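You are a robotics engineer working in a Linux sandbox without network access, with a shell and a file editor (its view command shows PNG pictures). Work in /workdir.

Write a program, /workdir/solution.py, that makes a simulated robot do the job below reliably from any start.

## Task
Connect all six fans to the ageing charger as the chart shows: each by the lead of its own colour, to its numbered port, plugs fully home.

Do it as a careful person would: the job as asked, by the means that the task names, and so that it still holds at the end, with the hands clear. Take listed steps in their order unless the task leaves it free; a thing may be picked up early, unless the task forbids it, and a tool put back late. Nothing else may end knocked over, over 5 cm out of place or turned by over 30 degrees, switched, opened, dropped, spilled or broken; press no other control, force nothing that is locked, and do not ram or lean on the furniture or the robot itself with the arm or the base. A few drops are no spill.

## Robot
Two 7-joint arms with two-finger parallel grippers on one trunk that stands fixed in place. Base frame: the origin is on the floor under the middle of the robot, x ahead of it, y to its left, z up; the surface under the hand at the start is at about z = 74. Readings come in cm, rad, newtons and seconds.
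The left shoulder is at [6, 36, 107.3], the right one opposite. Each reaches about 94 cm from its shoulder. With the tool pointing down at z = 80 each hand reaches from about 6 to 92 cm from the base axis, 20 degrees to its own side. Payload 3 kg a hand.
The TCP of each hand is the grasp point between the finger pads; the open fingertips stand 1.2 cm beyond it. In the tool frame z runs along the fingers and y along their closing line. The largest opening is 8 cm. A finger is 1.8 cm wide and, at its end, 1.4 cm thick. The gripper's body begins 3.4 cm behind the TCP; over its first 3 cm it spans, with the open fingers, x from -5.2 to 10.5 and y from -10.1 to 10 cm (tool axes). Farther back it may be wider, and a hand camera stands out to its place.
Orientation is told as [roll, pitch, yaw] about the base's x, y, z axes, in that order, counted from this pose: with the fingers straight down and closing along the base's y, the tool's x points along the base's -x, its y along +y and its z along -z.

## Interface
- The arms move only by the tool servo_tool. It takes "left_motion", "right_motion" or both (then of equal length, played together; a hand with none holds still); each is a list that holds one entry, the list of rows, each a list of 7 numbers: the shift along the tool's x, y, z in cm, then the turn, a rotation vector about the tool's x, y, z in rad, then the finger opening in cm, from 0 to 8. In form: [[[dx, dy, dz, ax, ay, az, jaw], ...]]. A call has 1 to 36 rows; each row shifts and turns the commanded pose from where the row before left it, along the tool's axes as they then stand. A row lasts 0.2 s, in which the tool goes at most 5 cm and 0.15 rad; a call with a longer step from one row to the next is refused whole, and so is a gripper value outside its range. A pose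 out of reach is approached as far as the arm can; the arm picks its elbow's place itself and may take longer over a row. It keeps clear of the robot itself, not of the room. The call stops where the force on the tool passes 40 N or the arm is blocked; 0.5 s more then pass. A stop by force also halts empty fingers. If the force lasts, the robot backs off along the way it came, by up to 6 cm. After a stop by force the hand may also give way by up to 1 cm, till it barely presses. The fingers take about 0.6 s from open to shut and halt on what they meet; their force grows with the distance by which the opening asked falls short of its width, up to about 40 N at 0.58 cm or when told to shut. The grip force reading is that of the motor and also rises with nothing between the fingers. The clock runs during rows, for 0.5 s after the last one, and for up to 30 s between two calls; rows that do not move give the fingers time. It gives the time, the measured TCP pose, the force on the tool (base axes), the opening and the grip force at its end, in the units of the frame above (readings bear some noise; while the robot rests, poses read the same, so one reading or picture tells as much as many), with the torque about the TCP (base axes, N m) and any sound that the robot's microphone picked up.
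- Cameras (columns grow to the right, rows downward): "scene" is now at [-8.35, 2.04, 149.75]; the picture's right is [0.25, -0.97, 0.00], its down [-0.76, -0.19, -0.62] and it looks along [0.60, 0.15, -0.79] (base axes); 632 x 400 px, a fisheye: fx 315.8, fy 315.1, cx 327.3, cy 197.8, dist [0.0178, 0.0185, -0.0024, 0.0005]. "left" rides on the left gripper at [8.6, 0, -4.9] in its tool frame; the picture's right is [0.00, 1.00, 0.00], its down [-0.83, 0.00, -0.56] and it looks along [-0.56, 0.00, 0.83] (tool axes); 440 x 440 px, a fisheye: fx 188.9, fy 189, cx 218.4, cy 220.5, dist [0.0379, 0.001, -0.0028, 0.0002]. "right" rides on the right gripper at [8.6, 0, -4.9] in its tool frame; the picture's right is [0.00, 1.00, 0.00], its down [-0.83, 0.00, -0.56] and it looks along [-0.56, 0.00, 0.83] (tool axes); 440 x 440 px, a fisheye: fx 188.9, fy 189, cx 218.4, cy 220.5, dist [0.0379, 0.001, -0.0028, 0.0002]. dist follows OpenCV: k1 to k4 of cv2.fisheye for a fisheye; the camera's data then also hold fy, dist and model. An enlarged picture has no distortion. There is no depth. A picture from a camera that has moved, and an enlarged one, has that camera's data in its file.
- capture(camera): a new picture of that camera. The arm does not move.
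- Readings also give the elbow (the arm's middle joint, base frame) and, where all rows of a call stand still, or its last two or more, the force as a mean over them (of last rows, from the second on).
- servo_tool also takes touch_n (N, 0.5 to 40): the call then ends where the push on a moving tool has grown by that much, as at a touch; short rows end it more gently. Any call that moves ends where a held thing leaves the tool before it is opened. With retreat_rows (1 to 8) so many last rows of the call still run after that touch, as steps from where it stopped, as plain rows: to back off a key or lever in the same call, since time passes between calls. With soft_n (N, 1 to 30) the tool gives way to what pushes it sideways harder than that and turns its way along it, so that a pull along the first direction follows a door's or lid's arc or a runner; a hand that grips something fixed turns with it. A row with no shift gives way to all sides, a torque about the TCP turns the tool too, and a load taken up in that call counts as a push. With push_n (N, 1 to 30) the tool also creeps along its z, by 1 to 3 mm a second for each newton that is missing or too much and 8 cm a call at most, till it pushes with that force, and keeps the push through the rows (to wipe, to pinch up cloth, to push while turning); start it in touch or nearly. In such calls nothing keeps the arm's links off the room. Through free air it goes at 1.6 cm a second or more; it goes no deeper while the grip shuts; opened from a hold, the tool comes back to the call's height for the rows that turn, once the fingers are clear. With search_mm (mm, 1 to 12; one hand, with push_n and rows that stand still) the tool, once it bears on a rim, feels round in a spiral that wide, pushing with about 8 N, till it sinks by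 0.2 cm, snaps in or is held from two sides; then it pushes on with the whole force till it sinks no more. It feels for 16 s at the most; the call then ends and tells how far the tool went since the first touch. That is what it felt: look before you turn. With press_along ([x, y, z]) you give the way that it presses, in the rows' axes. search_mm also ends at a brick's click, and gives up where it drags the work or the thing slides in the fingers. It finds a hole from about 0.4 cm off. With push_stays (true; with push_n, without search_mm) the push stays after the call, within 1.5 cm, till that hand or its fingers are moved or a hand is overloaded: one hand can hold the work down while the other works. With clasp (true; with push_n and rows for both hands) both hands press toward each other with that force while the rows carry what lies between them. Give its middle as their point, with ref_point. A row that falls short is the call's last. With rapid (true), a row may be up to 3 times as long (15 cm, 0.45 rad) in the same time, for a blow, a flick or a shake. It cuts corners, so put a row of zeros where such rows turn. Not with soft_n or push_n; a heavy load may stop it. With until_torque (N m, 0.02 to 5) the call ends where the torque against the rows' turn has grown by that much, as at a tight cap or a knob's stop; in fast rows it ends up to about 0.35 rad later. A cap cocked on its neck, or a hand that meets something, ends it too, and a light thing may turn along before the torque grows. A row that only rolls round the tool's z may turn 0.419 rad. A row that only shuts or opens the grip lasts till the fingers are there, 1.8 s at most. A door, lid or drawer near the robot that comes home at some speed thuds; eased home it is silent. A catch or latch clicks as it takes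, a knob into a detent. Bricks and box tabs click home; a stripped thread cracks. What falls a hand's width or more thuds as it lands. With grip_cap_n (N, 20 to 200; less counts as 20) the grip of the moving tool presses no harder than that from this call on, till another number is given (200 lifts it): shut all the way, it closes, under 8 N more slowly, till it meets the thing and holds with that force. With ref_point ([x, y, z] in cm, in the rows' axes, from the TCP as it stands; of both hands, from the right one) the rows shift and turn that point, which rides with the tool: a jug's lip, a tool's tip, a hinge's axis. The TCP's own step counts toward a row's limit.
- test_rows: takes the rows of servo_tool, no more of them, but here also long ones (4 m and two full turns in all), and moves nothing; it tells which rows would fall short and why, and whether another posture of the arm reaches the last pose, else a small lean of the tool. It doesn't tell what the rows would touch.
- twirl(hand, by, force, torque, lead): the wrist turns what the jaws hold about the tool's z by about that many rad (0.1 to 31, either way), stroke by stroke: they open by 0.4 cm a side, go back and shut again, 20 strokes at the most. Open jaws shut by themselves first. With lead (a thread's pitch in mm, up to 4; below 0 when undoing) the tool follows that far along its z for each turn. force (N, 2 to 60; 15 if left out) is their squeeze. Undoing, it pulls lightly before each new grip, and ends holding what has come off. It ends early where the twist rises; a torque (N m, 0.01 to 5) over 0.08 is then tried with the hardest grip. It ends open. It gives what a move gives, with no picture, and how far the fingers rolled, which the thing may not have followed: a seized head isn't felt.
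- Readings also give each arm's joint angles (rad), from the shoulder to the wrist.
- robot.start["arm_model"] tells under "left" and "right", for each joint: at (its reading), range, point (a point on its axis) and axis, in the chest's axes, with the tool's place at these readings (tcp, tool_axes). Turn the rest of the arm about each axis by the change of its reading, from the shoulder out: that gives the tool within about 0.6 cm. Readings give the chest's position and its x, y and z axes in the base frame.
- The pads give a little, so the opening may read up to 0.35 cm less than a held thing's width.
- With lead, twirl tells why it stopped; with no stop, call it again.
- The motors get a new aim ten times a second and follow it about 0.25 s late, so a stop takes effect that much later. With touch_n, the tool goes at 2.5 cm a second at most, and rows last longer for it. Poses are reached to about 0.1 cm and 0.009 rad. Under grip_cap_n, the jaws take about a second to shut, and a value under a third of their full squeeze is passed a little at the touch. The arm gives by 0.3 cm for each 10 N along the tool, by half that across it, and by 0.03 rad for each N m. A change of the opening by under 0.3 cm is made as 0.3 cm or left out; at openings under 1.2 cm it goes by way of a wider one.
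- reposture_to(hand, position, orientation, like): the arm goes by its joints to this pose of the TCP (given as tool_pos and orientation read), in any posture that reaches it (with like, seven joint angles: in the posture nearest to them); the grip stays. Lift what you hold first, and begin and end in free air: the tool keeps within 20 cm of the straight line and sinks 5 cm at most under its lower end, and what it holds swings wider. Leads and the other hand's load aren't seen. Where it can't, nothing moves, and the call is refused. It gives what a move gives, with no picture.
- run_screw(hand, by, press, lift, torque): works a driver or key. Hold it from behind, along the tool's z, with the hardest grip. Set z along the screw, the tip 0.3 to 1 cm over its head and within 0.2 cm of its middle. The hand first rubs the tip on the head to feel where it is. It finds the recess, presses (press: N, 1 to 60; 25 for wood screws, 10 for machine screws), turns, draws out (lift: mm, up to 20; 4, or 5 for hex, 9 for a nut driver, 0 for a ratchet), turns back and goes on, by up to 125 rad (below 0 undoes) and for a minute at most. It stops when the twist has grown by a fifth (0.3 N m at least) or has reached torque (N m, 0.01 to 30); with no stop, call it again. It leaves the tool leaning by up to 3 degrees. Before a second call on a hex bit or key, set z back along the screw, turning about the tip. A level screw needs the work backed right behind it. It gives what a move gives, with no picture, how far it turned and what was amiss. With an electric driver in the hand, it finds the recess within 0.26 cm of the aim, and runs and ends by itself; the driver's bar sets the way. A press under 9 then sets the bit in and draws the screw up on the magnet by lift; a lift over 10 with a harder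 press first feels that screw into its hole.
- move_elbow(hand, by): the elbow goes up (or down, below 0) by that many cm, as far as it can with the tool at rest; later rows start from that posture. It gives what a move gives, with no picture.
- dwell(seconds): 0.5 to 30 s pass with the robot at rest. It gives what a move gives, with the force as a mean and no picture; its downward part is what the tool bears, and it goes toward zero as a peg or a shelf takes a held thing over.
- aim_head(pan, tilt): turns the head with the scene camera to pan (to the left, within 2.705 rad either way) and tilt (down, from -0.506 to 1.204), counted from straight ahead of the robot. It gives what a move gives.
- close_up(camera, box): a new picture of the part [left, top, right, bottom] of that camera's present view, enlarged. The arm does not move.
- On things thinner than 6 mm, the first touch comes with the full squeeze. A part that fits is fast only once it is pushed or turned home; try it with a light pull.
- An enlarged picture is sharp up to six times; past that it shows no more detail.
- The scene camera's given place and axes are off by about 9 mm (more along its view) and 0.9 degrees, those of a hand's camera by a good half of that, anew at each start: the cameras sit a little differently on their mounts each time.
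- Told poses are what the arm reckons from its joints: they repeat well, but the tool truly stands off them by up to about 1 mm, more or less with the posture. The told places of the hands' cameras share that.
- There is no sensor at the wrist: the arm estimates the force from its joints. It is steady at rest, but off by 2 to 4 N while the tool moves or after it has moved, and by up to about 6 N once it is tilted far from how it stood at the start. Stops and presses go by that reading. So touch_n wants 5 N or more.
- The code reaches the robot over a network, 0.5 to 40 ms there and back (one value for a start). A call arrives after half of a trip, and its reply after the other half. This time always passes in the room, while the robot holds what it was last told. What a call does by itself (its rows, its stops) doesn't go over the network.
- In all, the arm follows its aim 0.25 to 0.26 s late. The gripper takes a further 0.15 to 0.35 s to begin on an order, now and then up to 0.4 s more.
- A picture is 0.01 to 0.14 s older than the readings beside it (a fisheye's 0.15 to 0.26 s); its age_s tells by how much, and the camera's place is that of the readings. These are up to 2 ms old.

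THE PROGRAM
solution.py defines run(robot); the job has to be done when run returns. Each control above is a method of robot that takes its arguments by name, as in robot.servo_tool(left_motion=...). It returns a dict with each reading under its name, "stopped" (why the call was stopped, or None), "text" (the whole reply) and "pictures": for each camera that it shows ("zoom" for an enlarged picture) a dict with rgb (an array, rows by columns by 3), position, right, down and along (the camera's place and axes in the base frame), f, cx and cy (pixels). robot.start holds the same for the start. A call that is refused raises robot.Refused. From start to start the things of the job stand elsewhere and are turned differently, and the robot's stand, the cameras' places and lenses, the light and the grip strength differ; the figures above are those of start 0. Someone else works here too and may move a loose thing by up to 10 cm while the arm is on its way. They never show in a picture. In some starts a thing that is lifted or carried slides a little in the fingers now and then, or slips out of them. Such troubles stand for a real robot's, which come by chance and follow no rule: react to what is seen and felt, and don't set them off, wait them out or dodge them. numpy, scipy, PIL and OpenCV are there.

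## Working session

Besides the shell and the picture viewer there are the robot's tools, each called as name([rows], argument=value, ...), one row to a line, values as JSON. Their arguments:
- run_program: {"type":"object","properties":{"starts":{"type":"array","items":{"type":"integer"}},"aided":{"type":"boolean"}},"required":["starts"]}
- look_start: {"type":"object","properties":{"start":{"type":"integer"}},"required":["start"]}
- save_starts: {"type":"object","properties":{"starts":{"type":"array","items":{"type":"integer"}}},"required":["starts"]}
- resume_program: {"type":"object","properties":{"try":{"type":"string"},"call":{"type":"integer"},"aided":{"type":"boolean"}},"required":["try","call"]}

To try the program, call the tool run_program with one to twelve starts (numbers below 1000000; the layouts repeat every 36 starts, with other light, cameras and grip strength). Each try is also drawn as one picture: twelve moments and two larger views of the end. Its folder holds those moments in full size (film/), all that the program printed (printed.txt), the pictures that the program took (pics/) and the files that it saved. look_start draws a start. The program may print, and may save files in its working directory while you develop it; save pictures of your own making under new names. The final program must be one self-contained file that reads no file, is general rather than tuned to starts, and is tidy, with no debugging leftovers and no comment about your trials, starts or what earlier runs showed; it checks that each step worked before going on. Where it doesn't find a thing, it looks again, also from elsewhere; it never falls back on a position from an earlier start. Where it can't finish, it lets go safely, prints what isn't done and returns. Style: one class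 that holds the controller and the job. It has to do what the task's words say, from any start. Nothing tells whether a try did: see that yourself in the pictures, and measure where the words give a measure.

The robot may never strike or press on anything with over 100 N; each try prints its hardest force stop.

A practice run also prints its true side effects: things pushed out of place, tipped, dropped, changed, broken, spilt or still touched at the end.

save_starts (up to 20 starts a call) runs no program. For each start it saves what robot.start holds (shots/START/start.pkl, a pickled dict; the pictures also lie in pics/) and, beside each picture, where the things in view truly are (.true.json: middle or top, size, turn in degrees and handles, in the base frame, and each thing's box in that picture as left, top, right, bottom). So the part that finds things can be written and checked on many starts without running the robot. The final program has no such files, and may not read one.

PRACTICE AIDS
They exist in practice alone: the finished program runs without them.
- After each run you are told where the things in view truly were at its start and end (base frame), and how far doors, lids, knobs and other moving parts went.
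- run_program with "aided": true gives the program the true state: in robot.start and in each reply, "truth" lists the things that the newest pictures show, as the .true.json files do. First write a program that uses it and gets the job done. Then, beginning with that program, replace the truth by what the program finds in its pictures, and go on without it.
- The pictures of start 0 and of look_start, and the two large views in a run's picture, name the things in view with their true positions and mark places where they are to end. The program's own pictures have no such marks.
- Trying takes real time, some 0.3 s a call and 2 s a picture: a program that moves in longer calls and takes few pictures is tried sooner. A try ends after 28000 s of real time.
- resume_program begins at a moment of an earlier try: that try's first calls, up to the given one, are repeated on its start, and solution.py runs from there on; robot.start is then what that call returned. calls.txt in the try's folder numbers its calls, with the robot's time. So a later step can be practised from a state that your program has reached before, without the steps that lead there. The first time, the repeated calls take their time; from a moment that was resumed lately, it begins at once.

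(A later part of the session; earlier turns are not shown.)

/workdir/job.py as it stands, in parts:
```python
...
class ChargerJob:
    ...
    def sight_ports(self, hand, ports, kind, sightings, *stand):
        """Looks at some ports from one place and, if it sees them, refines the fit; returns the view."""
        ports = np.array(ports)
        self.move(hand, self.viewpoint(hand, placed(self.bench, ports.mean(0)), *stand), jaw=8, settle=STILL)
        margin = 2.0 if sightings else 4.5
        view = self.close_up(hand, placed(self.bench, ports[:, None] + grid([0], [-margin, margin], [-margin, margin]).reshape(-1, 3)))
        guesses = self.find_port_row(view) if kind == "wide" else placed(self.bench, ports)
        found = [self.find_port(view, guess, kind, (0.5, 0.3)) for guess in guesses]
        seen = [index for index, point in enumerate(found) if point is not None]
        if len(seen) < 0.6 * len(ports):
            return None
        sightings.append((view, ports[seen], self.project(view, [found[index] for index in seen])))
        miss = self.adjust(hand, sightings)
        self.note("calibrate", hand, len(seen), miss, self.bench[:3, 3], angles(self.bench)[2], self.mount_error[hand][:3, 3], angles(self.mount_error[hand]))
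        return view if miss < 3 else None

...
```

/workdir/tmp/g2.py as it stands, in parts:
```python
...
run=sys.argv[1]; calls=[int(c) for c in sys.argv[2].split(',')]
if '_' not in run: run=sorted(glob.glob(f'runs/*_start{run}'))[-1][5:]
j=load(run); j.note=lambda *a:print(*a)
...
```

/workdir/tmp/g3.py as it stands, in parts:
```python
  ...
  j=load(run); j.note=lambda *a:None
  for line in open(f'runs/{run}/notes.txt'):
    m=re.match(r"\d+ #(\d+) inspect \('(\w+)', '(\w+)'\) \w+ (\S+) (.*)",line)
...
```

```bash
cd /workdir; cat > brief.py <<'EOF'
# brief.py run : one line per attempt
import sys,re,glob
for run in sys.argv[1:]:
    if '_' not in run: run=sorted(glob.glob(f'runs/*_start{run}'))[-1][5:]
    print('##',run); cur=[]
    def num(t): return [float(x) for x in re.findall(r"-?\d+\.\d*(?:e-?\d+)?",t)]
    def f(t,idx,d=2):
        v=num(t); return ' '.join(f"{v[i]:.{d}f}" for i in idx if i<len(v))
    for l in open(f'runs/{run}/notes.txt'):
        w=l.split()
        if len(w)<3 or not w[1].startswith('#'): continue
        k=w[2]; rest=' '.join(w[3:]).replace('np.float64','').replace('np.','')
        if k=='=====':
            if cur: print(' '.join(cur))
            cur=[w[1],re.sub(r"[(),']",'',rest).replace('narrow','N').replace('wide','W')]
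        elif k=='inspect': cur.append(f"{w[5][0].upper()} s{f(rest,[0])} @{f(rest,[1,2,3],1)} rpy {f(rest,[4,5,6],1)}")
        elif k=='grip': cur.append(f"| g {f(rest,[0,1,2],1)}{'' if 'True' in rest else ' INDIRECT'}"+(f" skew{f(rest,[6],1)}" if len(num(rest))>6 and abs(num(rest)[6])>.1 else ''))
        elif k=='entry': cur+=[] if rest=='None' else [f"entry {f(rest,[0,1],1)}"]
        elif k=='down': cur+=[f"down {f(rest,[3,4,5])}"] if max(abs(x) for x in num(rest)[3:])>0.12 else []
        elif k=='took': cur.append(f"w{f(rest,[0])}")
        elif k=='held': cur.append(f"| h s{f(rest,[0])} {f(rest,[2,4])} rp {f(rest,[5,6])}")
        elif k=='mouth': cur+=['NOMOUTH'] if rest=='None' else []
        elif k=='push': cur.append(f"| p {f(rest,[2])} "+('ok' if 'snap' in rest else 'FAIL'))
        elif k=='lay': cur.append(f"| lay {f(rest,[0,1,3],1)}")
        elif k=='seat':
            v=num(rest)
            if v[0]<0.6 or abs(v[1])>0.08 or max(abs(v[5]),abs(v[6]))>0.07: cur.append(f"\n     {w[1]} seat {w[3][2:-2]} {w[4][1]} s{f(rest,[0,1,2,3,5,6])}")
        elif k in('calibrate','fans'): pass
        else: cur.append(f"[{w[1]} {k} {rest[:70]}]".replace('stopped stopped in','stop'))
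    print(' '.join(cur))
EOF
python3 brief.py 0 8 1 15
```

```text
## 022_start0
#29 purple N R s1.00 @-8.5 -8.3 0.4 rpy 0.1 0.0 -0.1 | g -0.0 -0.8 0.1 entry 0.0 0.0 [#40 stop row 4 ( touch 7] down -0.04 -0.03 0.66
#42 purple N R s1.00 @-8.5 -8.3 0.4 rpy 0.0 0.0 -0.1 | g 0.1 -0.4 0.1 entry 0.0 0.0 [#53 stop row 5 ( touch 7] down 0.05 0.04 0.67
#55 purple N R s1.00 @-8.5 -8.3 0.4 rpy -0.1 -0.0 -0.1 | g 0.2 -1.2 0.1 entry -0.0 0.0 w1.07 | h s1.00 1.26 -0.93 rp 0.00 -0.04 | p 0.22 ok
#75 purple W R s1.00 @-8.2 -4.6 0.5 rpy 0.0 0.0 -0.1 | g -0.0 -1.1 0.1 w1.50 | h s1.00 1.21 -0.90 rp 0.01 0.00 | p 0.14 ok
#93 green N L s0.99 @-13.0 4.7 0.3 rpy -0.1 -0.0 0.4 | g -0.0 -0.8 0.1 w1.07 | h s1.00 0.63 -0.98 rp -0.00 -0.04 | p 0.08 ok
#112 green W L s1.00 @-8.8 0.7 0.4 rpy 0.0 0.0 1.0 | g 1.1 -1.1 0.4 skew-0.1 w1.48 | h s1.00 1.34 -1.21 rp 0.00 -0.02 | p 0.13 ok
#130 yellow W L s0.89 @-7.4 14.9 0.4 rpy 0.1 0.0 -0.0 | g 0.2 -1.4 0.1 entry 0.0 1.0 w1.50 | h s1.00 1.42 -0.89 rp 0.00 -0.00 | p 0.04 ok
#150 yellow N L s1.00 @-7.1 18.9 0.3 rpy 0.1 -0.0 0.0 | g -0.0 -0.8 0.1 w1.07 | h s0.94 0.81 -0.99 rp -0.00 -0.02 | p 0.16 ok
#168 white W R s0.84 @-7.4 -17.1 0.5 rpy 0.1 0.0 0.6 | g -0.0 -1.8 0.1 w1.50 | h s0.96 1.76 -0.92 rp 0.00 -0.02 | p 0.07 ok
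#188 pink W R s1.00 @-13.5 -22.6 0.6 rpy 0.0 0.1 0.2 | g -0.0 -1.8 0.1 w1.48 | h s1.00 1.80 -0.89 rp 0.00 -0.02 | p -0.17 FAIL | h s1.00 1.77 -0.90 rp 0.00 -0.02 | p -0.19 FAIL | h s1.00 1.75 -0.92 rp -0.00 0.01 | p -0.24 FAIL | lay -13.5 -22.6 0.2
#218 pink W R s1.00 @-13.8 -22.5 0.6 rpy 0.0 0.1 0.2 | g 2.6 0.2 0.1 INDIRECT entry 0.0 -0.0 w1.50 | lay -13.5 -17.5 0.3 [#234 stop row 5 ( touch 7]
#236 pink W R s1.00 @-13.4 -17.5 0.6 rpy 0.0 0.1 0.5 | g -0.0 -1.8 0.1 w1.50 | h s0.97 1.85 -0.92 rp 0.00 -0.01 | p -0.12 FAIL | h s1.00 1.86 -0.93 rp 0.00 -0.01 | p -0.11 FAIL | h s1.00 1.80 -0.99 rp -0.00 0.08 [#261 stop row 15 touch 27] | p -0.20 FAIL | lay -13.4 -17.5 0.5
#266 white N R s0.83 @-4.9 -20.6 0.4 rpy 0.1 0.0 0.7 | g 2.7 -1.8 0.1 INDIRECT skew-0.3 w1.10 | lay -7.8 -18.0 0.3
#282 pink N R s0.00 @-14.8 -18.4 0.5 rpy 0.0 0.0 -2.4
#291 pink W R s1.00 @-13.3 -17.4 0.6 rpy 0.1 0.1 0.5 | g -0.0 -1.8 0.1 w1.50 | h s0.94 1.84 -0.87 rp 0.00 -0.01 | p -0.12 FAIL | h s1.00 1.83 -0.89 rp 0.01 0.01 [#311 stop row 13 touch 27] | p -0.71 FAIL | h s0.68 2.34 -0.78 rp 0.00 -0.01 | lay -13.3 -17.4 0.5
#318 white N R s0.82 @-7.8 -17.5 0.4 rpy -0.1 0.0 0.9 | g 0.6 -0.8 0.1 skew-0.3 w1.07 | h s0.94 0.75 -0.90 rp 0.00 -0.04 | p 0.30 ok
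#336 pink N
#340 blue W L s0.98 @-7.8 27.0 0.4 rpy -0.1 -0.0 0.0 | g -0.0 -1.8 0.1 w1.50 | h s1.00 1.80 -0.86 rp 0.00 -0.02 | p 0.02 ok
#360 blue N L s1.00 @-7.6 30.9 0.3 rpy -0.1 -0.0 0.3 | g -0.0 -0.8 0.1 w1.10 | h s1.00 0.78 -0.95 rp -0.00 -0.01 | p 0.20 ok
#378 pink W L s1.00 @-10.1 -17.3 0.6 rpy 0.0 0.1 0.2 | g 0.3 -1.8 0.1 w1.50 | h s1.00 1.82 -0.92 rp 0.00 -0.02 [#393 stop row 15 touch 27] | p -0.36 FAIL | h s1.00 1.65 -0.89 rp -0.00 -0.09 [#398 stop row 15 touch 27] | p -0.11 ok
#401 pink N R s1.00 @-10.8 -24.0 0.6 rpy 0.0 0.2 -1.0 | g 0.3 -0.8 0.1 skew0.1 entry 0.0 0.0 w1.07 | h s0.95 0.96 -0.96 rp -0.00 -0.04 | p 0.23 ok 
     #427 seat green n s0.98 0.27 0.01 -0.01 -0.01 -0.01 
     #431 seat green w s0.97 -0.06 0.06 0.04 -0.02 -0.12 
     #431 seat white w s0.99 -0.05 -0.01 -0.01 -0.01 0.09 
     #436 seat purple w s0.98 -0.06 -0.00 0.07 -0.04 0.10 
     #436 seat yellow w s1.00 -0.06 0.04 0.02 -0.03 -0.09 
     #440 seat white n s0.99 0.09 0.08 -0.04 0.02 0.00 [#445 press ('green', 'wide') [ 0.049 -0.088 -0.19 ] [-21.2 4.4 3.9] None] [#452 press ('white', 'wide') [ 0.044 -0.078 -0.25 ] [-18.8 4.9 2.4] None] [#460 press ('purple', 'wide') [0.126 0.05 0.022] [-11.7 0.8 2.9] None] 
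     #468 seat green n s0.98 0.24 0.02 0.02 0.01 -0.01 
     #477 seat yellow w s1.00 -0.02 0.04 -0.03 -0.03 -0.08
## 022_start8
#29 purple N R s1.00 @-8.5 -8.2 0.4 rpy -0.0 0.0 -0.2 | g -0.0 -0.8 0.1 w1.09 | h s1.00 0.88 -0.88 rp -0.00 -0.02 | p 0.24 ok
#47 purple W R s0.96 @-7.9 -4.2 0.4 rpy -0.0 0.0 -0.2 | g -0.0 -1.1 0.1 w1.53 | h s1.00 1.15 -0.88 rp 0.00 -0.01 | p 0.09 ok
#65 yellow W R s1.00 @-12.9 12.7 0.5 rpy -0.0 0.1 0.2 | g 0.6 -0.3 0.1 w1.53 | h s0.60 0.34 -0.93 rp 0.01 0.00 | lay -12.9 12.7 0.2 [#80 stop row 5 ( touch 7]
#82 yellow W R s1.00 @-12.9 12.8 0.5 rpy 0.0 0.0 0.3 | g 0.8 -1.1 0.4 w1.48 | h s0.96 1.16 -1.22 rp -0.00 -0.01 | p 0.17 ok
#100 yellow N L s1.00 @-13.3 16.9 0.4 rpy -0.0 0.0 0.3 | g -0.0 -0.8 0.1 w1.09 | h s0.85 0.66 -0.95 rp -0.00 -0.04 | p 0.17 ok
#119 green N L s1.00 @-4.5 6.5 0.3 rpy 0.0 0.0 -0.4 | g 0.5 -1.2 0.1 skew0.1 [#127 fell short left [0.267 0.243 0.397] [ 0.005 -0.019 0.004] t: 184.3] [#129 fell short left [-0.063 -0.017 -0.579] [-0.003 0.021 -0. ] t: 187.2]
#129 green N L s1.00 @-4.5 6.5 0.3 rpy 0.1 0.0 -0.4 | g 1.3 -1.2 0.4 skew0.1 w1.09 | h s1.00 1.29 -1.28 rp -0.00 -0.04 | p 0.25 ok
#147 green W R s0.87 @-6.6 1.8 0.5 rpy 0.0 0.0 0.2 | g -0.0 -1.1 0.1 entry 0.0 0.5 w1.48 | h s0.96 1.13 -0.97 rp 0.00 -0.00 | p 0.08 ok
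#168 white W R s0.86 @-7.4 -16.3 0.5 rpy -0.0 0.0 -0.2 | g -0.0 -1.8 0.1 entry 1.0 -1.0 w1.53 | h s1.00 1.81 -0.86 rp 0.01 0.00 | p 0.09 ok
#189 white N R s0.95 @-8.0 -20.3 0.4 rpy -0.0 -0.0 -0.1 | g -0.0 -0.8 0.1 w1.09 | h s0.56 0.73 -0.93 rp 0.00 -0.01 | lay -8.0 -20.3 -0.1
#206 white N R s0.95 @-7.8 -20.3 0.4 rpy -0.1 -0.0 -0.3 | g -0.0 -0.8 0.1 w1.09 | h s0.50 0.83 -0.91 rp -0.00 -0.02 | lay -7.8 -20.3 -0.3
#223 white N R s1.00 @-7.7 -20.3 0.4 rpy 0.0 0.0 -0.4 | g -0.0 -0.8 0.1 w1.09 | h s0.88 0.82 -0.89 rp -0.00 -0.02 | p 0.18 ok
#241 blue W R s0.79 @-6.7 21.5 0.4 rpy 0.0 0.0 -0.3 | g 2.8 -0.5 0.4 INDIRECT entry -1.5 1.0 w1.48 | lay -8.0 30.5 0.3
#259 blue W R s1.00 @-8.2 30.6 0.4 rpy 0.0 0.0 0.3 | g -0.0 -1.8 0.1 w1.48 | h s1.00 1.81 -0.92 rp 0.01 -0.01 | p 0.08 ok
#278 pink W R s0.99 @-5.7 -29.1 0.4 rpy -0.0 0.0 -0.1 | g -0.0 -1.8 0.1 w1.48 | h s1.00 1.84 -0.92 rp 0.00 -0.01 | p -0.18 FAIL | h s1.00 1.80 -0.94 rp 0.00 0.01 | p -0.22 FAIL | h s1.00 1.75 -0.98 rp 0.00 0.06 | p -0.46 FAIL | lay -5.7 -29.1 -0.1
#308 pink W R s1.00 @-6.1 -29.0 0.4 rpy -0.0 0.0 -0.2 | g 1.8 -1.8 0.1 entry 0.0 0.5 w1.48 | h s1.00 1.81 -0.99 rp 0.01 0.01 | p -0.25 FAIL | h s1.00 1.79 -1.01 rp 0.01 0.03 | p -0.59 FAIL | h s0.69 2.02 -0.98 rp 0.00 0.02 | p -0.33 FAIL | lay -6.1 -29.0 -0.2
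#340 pink W R s0.99 @-6.4 -28.9 0.4 rpy -0.0 0.0 -0.2 | g 2.5 -1.8 0.1 entry 0.0 0.5 down -0.10 0.01 0.16 w1.48 | h s1.00 1.97 -1.03 rp 0.00 -0.00 | p -0.13 FAIL | h s1.00 1.93 -1.08 rp 0.00 0.05 | p -0.68 FAIL [#364 fell short right [-0.524 0.07 0.15 ] [-0. -0.002 0.004] t: 539.6] | lay -6.4 -28.9 -0.2 [#367 stop row 1 ( LIMIT None]
#368 pink W R s0.99 @-6.5 -28.9 0.4 rpy -0.0 0.0 -0.3 | g 2.9 0.9 0.1 INDIRECT skew0.3 w1.53 | lay -9.2 -34.5 -0.3 [#382 stop row 5 ( touch 7]
#384 blue N L s1.00 @-5.3 25.2 0.3 rpy 0.1 -0.0 -0.1 | g 0.8 -0.8 0.4 w1.09 | h s1.00 0.82 -1.26 rp -0.00 -0.01 | p 0.24 ok
#403 pink N R s1.00 @-7.0 -32.4 0.4 rpy 0.0 0.0 -0.6 | g 1.5 -0.8 0.1 entry 0.0 0.0 w1.09 | h s1.00 0.84 -1.00 rp 0.00 -0.01 | p 0.24 ok
#424 pink W R s0.90 @-8.1 -35.3 0.4 rpy 0.1 0.0 -1.0 | g 3.3 -1.2 0.1 INDIRECT skew0.6 w1.61 | lay -10.5 -36.8 -0.3
#440 pink W R s0.93 @-9.5 -37.4 0.4 rpy 0.1 0.0 -1.0 | g 0.3 -1.8 0.1 skew-0.1 w1.53 | h s0.62 1.94 -0.83 rp -0.01 -0.00 [#455 stop row 13 touch 27] | p -0.66 FAIL | h s0.54 1.90 -0.84 rp -0.02 0.00 | lay -9.5 -37.4 -1.0
#462 pink W R s0.95 @-9.2 -37.4 0.4 rpy 0.0 0.0 -1.1 | g -0.0 -1.8 0.1 w1.53 | h s1.00 1.97 -0.80 rp -0.00 -0.01 | p -0.07 FAIL | h s1.00 1.95 -0.84 rp -0.00 0.03 | p -0.08 FAIL | h s1.00 1.92 -0.91 rp -0.00 0.10 | p -0.23 FAIL | lay -9.2 -37.4 -1.1
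#492 pink W R s0.94 @-9.1 -37.2 0.5 rpy -0.0 0.1 -1.2 | g -0.0 -1.8 0.1 w1.48 | h s1.00 2.04 -0.90 rp -0.00 -0.02 | p -0.01 ok 
     #516 seat green n s0.97 0.21 -0.10 -0.17 0.06 -0.05 
     #516 seat blue n s0.82 0.29 0.22 -0.32 0.07 0.06 
     #516 seat yellow n s1.00 0.23 -0.01 -0.12 0.02 0.00 
     #525 seat purple w s0.99 0.00 -0.01 0.01 -0.03 0.10 
     #529 seat pink n s1.00 0.20 0.06 -0.04 0.01 -0.01 
     #529 seat purple n s0.98 0.20 0.06 -0.05 0.02 0.03 
     #529 seat white n s1.00 0.12 0.07 -0.05 0.01 0.00 [#533 press ('purple', 'wide') [ 0.088 0.073 -0.089] [-13.6 -2. 3.8] None] 
     #541 seat green n s0.95 0.24 -0.05 -0.11 0.02 -0.02 
     #541 seat blue n s0.81 0.29 0.24 -0.34 0.06 0.05 
     #541 seat yellow n s1.00 0.21 0.00 -0.12 0.02 0.01 
     #554 seat pink n s1.00 0.19 0.09 0.04 0.02 -0.02 
     #554 seat purple n s0.98 0.19 0.02 0.02 0.02 0.02 
     #554 seat white n s0.99 0.11 0.07 0.01 0.01 -0.00
## 022_start1
#29 yellow W R s1.00 @-10.0 10.7 0.4 rpy -0.0 0.0 0.1 | g -0.0 -1.1 0.1 w1.51 | h s1.00 1.16 -0.88 rp 0.00 -0.00 | p 0.08 ok
#47 green N R s1.00 @-8.1 6.6 0.3 rpy -0.0 -0.0 0.3 | g -0.0 -0.8 0.1 w1.10 | h s1.00 0.80 -0.96 rp -0.00 -0.01 | p 0.21 ok
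#65 green W R s1.00 @-7.1 2.7 0.4 rpy 0.0 0.0 0.3 | g -0.0 -1.1 0.1 w1.51 | h s1.00 1.17 -0.92 rp -0.00 -0.01 | p 0.09 ok
#83 white W R s0.94 @-15.5 -5.6 0.4 rpy -0.1 0.0 -0.1 | g 2.8 -0.5 0.4 INDIRECT w1.48 | lay -17.8 -13.2 -0.3
#99 white W R s0.99 @-17.5 -13.2 0.4 rpy 0.1 0.0 -0.6 | g -0.0 -1.8 0.1 entry 0.0 -0.0 w1.51 | h s0.93 1.81 -0.82 rp 0.00 -0.01 | p 0.04 ok
#120 pink N R s1.00 @-10.3 -24.8 0.4 rpy -0.1 -0.0 0.1 | g -0.0 -0.8 0.1 w1.10 | h s1.00 0.83 -0.92 rp 0.00 -0.02 | p 0.25 ok
#138 white N R s0.89 @-14.8 -10.5 0.3 rpy -0.1 -0.0 0.5 | g -0.0 -0.8 0.1 w1.10 | h s0.78 0.82 -0.98 rp 0.00 -0.02 | p 0.26 ok
#156 purple N R s1.00 @-7.5 -9.8 0.4 rpy 0.1 0.0 -0.4 | g 0.3 -0.8 0.1 skew0.1 w1.10 | h s1.00 0.77 -0.95 rp 0.00 -0.00 | p 0.18 ok
#174 purple W R s1.00 @-5.9 -6.0 0.4 rpy 0.0 0.0 -0.5 | g 0.6 -1.1 0.1 skew0.3 w1.51 | h s0.97 1.54 -0.85 rp -0.00 -0.02 | p 0.06 ok
#192 blue W R s1.00 @-9.3 22.0 0.4 rpy 0.0 0.0 0.4 | g -0.0 -1.8 0.1 w1.51 | h s1.00 1.80 -0.93 rp -0.00 -0.00 | p 0.07 ok
#211 blue N L s1.00 @-10.4 25.9 0.3 rpy -0.1 -0.0 0.4 | g -0.0 -0.8 0.1 w1.10 | h s1.00 0.75 -0.97 rp 0.00 -0.01 | p 0.21 ok
#230 yellow N L s0.86 @-10.3 14.9 0.4 rpy -0.1 0.0 0.3 | g -0.0 -0.8 0.1 entry 0.0 0.5 w1.10 | h s1.00 0.91 -0.94 rp 0.00 -0.03 | p 0.22 ok
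#250 pink W R s0.99 @-10.6 -20.8 0.4 rpy -0.0 0.0 0.0 | g -0.0 -1.8 0.1 entry 0.0 0.0 w1.51 | h s1.00 1.88 -0.86 rp -0.00 -0.01 | p 0.12 ok 
     #277 seat blue n s0.95 0.26 0.18 -0.28 0.07 0.07 
     #277 seat yellow n s1.00 0.20 -0.03 -0.08 0.03 0.01 
     #277 seat green n s0.99 0.17 -0.01 -0.07 0.03 -0.02 
     #282 seat white w s1.00 -0.03 -0.04 -0.06 0.00 0.11 
     #282 seat green w s1.00 -0.01 0.07 -0.04 -0.00 -0.11 
     #286 seat purple w s0.99 -0.02 -0.02 0.03 -0.02 0.10 
     #286 seat yellow w s1.00 -0.03 0.06 -0.06 -0.02 -0.10 
     #290 seat white n s0.97 0.20 0.08 -0.07 0.01 0.00 
     #290 seat purple n s0.97 0.19 0.04 -0.10 0.02 0.03 
     #290 seat pink n s1.00 0.18 -0.01 -0.04 0.03 -0.02 [#294 press ('white', 'wide') [ 0.028 0.116 -0.353] [-15.4 -0.5 1.9] None] [#301 press ('green', 'wide') [ 0.013 0.046 -0.403] [-13.2 -0.1 2.2] None] [#308 press ('purple', 'wide') [ 0.021 0.056 -0.333] [-12.6 0.5 3.9] None] [#315 press ('yellow', 'wide') [-0.015 0.036 -0.393] [-12.6 0.7 1.1] None] [#318 fell short right [-0.425 -0.053 -0.3 ] [ 0. -0.002 -0.001] t: 455.0] 
     #323 seat blue n s0.96 0.27 0.21 -0.28 0.08 0.07 
     #323 seat yellow n s1.00 0.20 -0.01 -0.07 0.03 0.01 
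     #323 seat green n s0.98 0.19 0.01 -0.08 0.03 -0.03 
     #336 seat white n s1.00 0.18 0.07 -0.03 0.01 0.00 
     #336 seat purple n s0.96 0.17 -0.02 -0.03 0.01 0.02 
     #336 seat pink n s1.00 0.18 0.02 0.01 0.02 -0.01
## 022_start15
#29 purple N R s1.00 @-11.5 -2.4 0.4 rpy 0.0 -0.0 -0.1 | g -0.0 -0.8 0.1 w1.10 | h s1.00 0.66 -0.94 rp -0.00 -0.00 | p 0.13 ok
#47 purple W R s1.00 @-11.1 1.6 0.4 rpy 0.0 0.0 -0.1 | g -0.0 -1.1 0.1 w1.52 | h s1.00 1.08 -0.85 rp -0.00 0.00 | p 0.08 ok
#65 yellow W R s1.00 @-9.8 15.3 0.4 rpy 0.0 0.0 -0.2 | g -0.0 -1.1 0.1 entry 0.5 0.0 w1.52 | h s1.00 1.07 -0.96 rp 0.00 0.00 | p 0.10 ok
#85 green N L s1.00 @-6.7 11.3 0.4 rpy -0.0 -0.0 -0.2 | g -0.0 -0.8 0.1 w1.09 | h s1.00 0.77 -0.87 rp 0.00 0.00 | p 0.11 ok
#104 green W L s1.00 @-7.6 7.3 0.4 rpy 0.1 0.0 -0.1 | g -0.0 -1.1 0.1 w1.52 | h s0.92 1.13 -0.93 rp 0.00 0.00 | p 0.12 ok
#122 white W R s0.95 @-9.4 -16.4 0.4 rpy -0.0 -0.0 0.1 | g -0.0 -1.8 0.1 entry -0.0 -0.5 w1.52 | h s0.93 1.76 -0.97 rp -0.00 0.00 | p 0.12 ok
#144 white N R s0.97 @-8.8 -20.3 0.5 rpy -0.6 -0.0 0.1 | g -0.0 -0.8 0.1 w1.12 | h s1.00 0.62 -0.88 rp 0.00 0.01 | p 0.08 ok
#162 blue W R s1.00 @-15.2 19.5 0.4 rpy 0.1 0.0 -0.1 | g 4.0 -1.8 0.1 entry -0.0 0.0 [#173 stop row 6 ( touch 7] down 0.04 0.08 0.51
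#175 blue W R s1.00 @-15.2 19.5 0.4 rpy 0.0 0.0 -0.1 | g 4.8 0.9 0.1 INDIRECT entry 0.0 0.0 w1.52 | lay -8.0 4.0 -0.3
#193 blue N L s0.99 @-13.5 21.7 0.3 rpy -0.0 -0.0 1.3 | g -0.0 -0.8 0.1 w1.09 | h s1.00 0.79 -1.04 rp -0.00 -0.01 | p 0.28 ok
#212 blue W
#216 yellow N
#220 yellow N L s1.00 @-3.4 21.8 0.7 rpy 0.0 0.3 -0.4 | g 3.2 -3.0 0.1 INDIRECT w0.22 | lay -8.5 16.2 -0.3
#236 yellow N L s1.00 @-8.5 16.4 0.5 rpy 0.0 0.1 -0.7 | g -0.0 -0.8 0.1 w1.09 | h s0.77 0.95 -0.94 rp 0.00 -0.02 | p 0.23 ok
#254 blue W L s0.78 @-8.0 4.0 0.5 rpy -0.0 -0.0 -0.3 | g 0.5 -1.8 0.1 entry -0.5 1.5 w1.52 | h s0.71 1.90 -0.88 rp 0.00 0.02 | p -0.21 FAIL | h s1.00 1.87 -0.90 rp -0.00 0.04 | p -0.22 FAIL | h s1.00 1.83 -0.93 rp -0.01 0.08 | p -0.35 FAIL | lay -8.0 4.0 -0.3
#286 pink W R s1.00 @-6.4 -28.6 0.4 rpy 0.0 -0.0 -0.1 | g -0.0 -1.8 0.1 w1.52 | h s1.00 1.71 -0.87 rp 0.00 0.00 [#302 stop row 14 touch 27] | p -0.13 ok
#305 pink N R s1.00 @-6.5 -32.4 0.4 rpy 0.0 0.0 -0.5 | g -0.0 -0.8 0.1 w1.09 | h s1.00 0.76 -1.02 rp 0.00 -0.02 | p 0.18 ok
#323 blue W R s1.00 @-7.8 3.5 0.5 rpy 0.0 0.1 0.0 | g -0.0 -1.8 0.1 entry 0.0 0.5 [#333 stop row 1 ( LIMIT None]
#335 blue W R s1.00 @-7.6 3.3 0.6 rpy -0.0 0.1 -0.0 | g 2.0 -0.5 0.1 INDIRECT entry 0.0 0.0 w1.52 | lay -11.5 14.0 0.3
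#353 blue W R s1.00 @-10.8 14.2 0.4 rpy 0.0 0.0 0.9 | g 0.3 -1.8 0.1 skew-0.1 w1.55 | h s0.56 1.81 -0.89 rp -0.06 -0.02 | lay -10.8 14.2 0.9
#370 blue W R s0.95 @-10.7 14.4 0.5 rpy -0.0 0.1 1.2 | g 2.1 -1.8 0.1 entry -0.5 0.0 down 0.07 -0.05 0.13 w1.54 | h s0.94 2.00 -1.06 rp -0.02 0.03 | p 0.25 ok [#393 fell short left [-0.559 -0.358 -0.056] [ 0.006 -0. -0.005] t: 584.9] 
     #396 seat blue n s0.83 0.28 0.23 -0.28 0.07 0.07 
     #396 seat yellow n s1.00 0.13 0.08 -0.07 0.01 -0.00 
     #396 seat green n s0.97 0.11 -0.04 -0.09 -0.05 -0.02 
     #400 seat green w s0.99 -0.05 0.06 -0.06 -0.01 -0.12 
     #400 seat white w s1.00 -0.02 -0.06 -0.09 0.01 0.09 
     #405 seat pink w s1.00 -0.12 0.01 -0.17 -0.00 -0.01 
     #405 seat yellow w s0.99 -0.06 0.05 -0.08 -0.04 -0.12 
     #409 seat purple n s0.95 0.19 0.24 -0.14 0.05 0.04 
     #409 seat white n s1.00 0.19 0.04 -0.02 0.00 0.00 [#414 stop row 8 ( touch 22] [#414 press ('green', 'wide') [-0.768 -0.337 -0.35 ] [-3.6 2.2 2.8] None] [#422 press ('pink', 'wide') [ 0.062 0.129 -0.19 ] [-18.7 -5.5 2.8] None] [#429 press ('yellow', 'wide') [ 0.073 0.059 -0.15 ] [-17.2 -4.6 2.1] None] 
     #437 seat blue n s0.87 0.29 0.25 -0.31 0.08 0.08 
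     #437 seat yellow n s1.00 0.13 0.09 -0.09 0.01 -0.00 
     #437 seat green n s0.98 0.11 -0.04 -0.12 -0.02 -0.03 
     #441 seat white w s1.00 -0.03 -0.02 -0.01 0.00 0.07 
     #450 seat purple n s0.98 0.24 0.28 -0.21 0.04 0.04 
     #450 seat white n s1.00 0.20 0.03 -0.04 0.01 0.00
```

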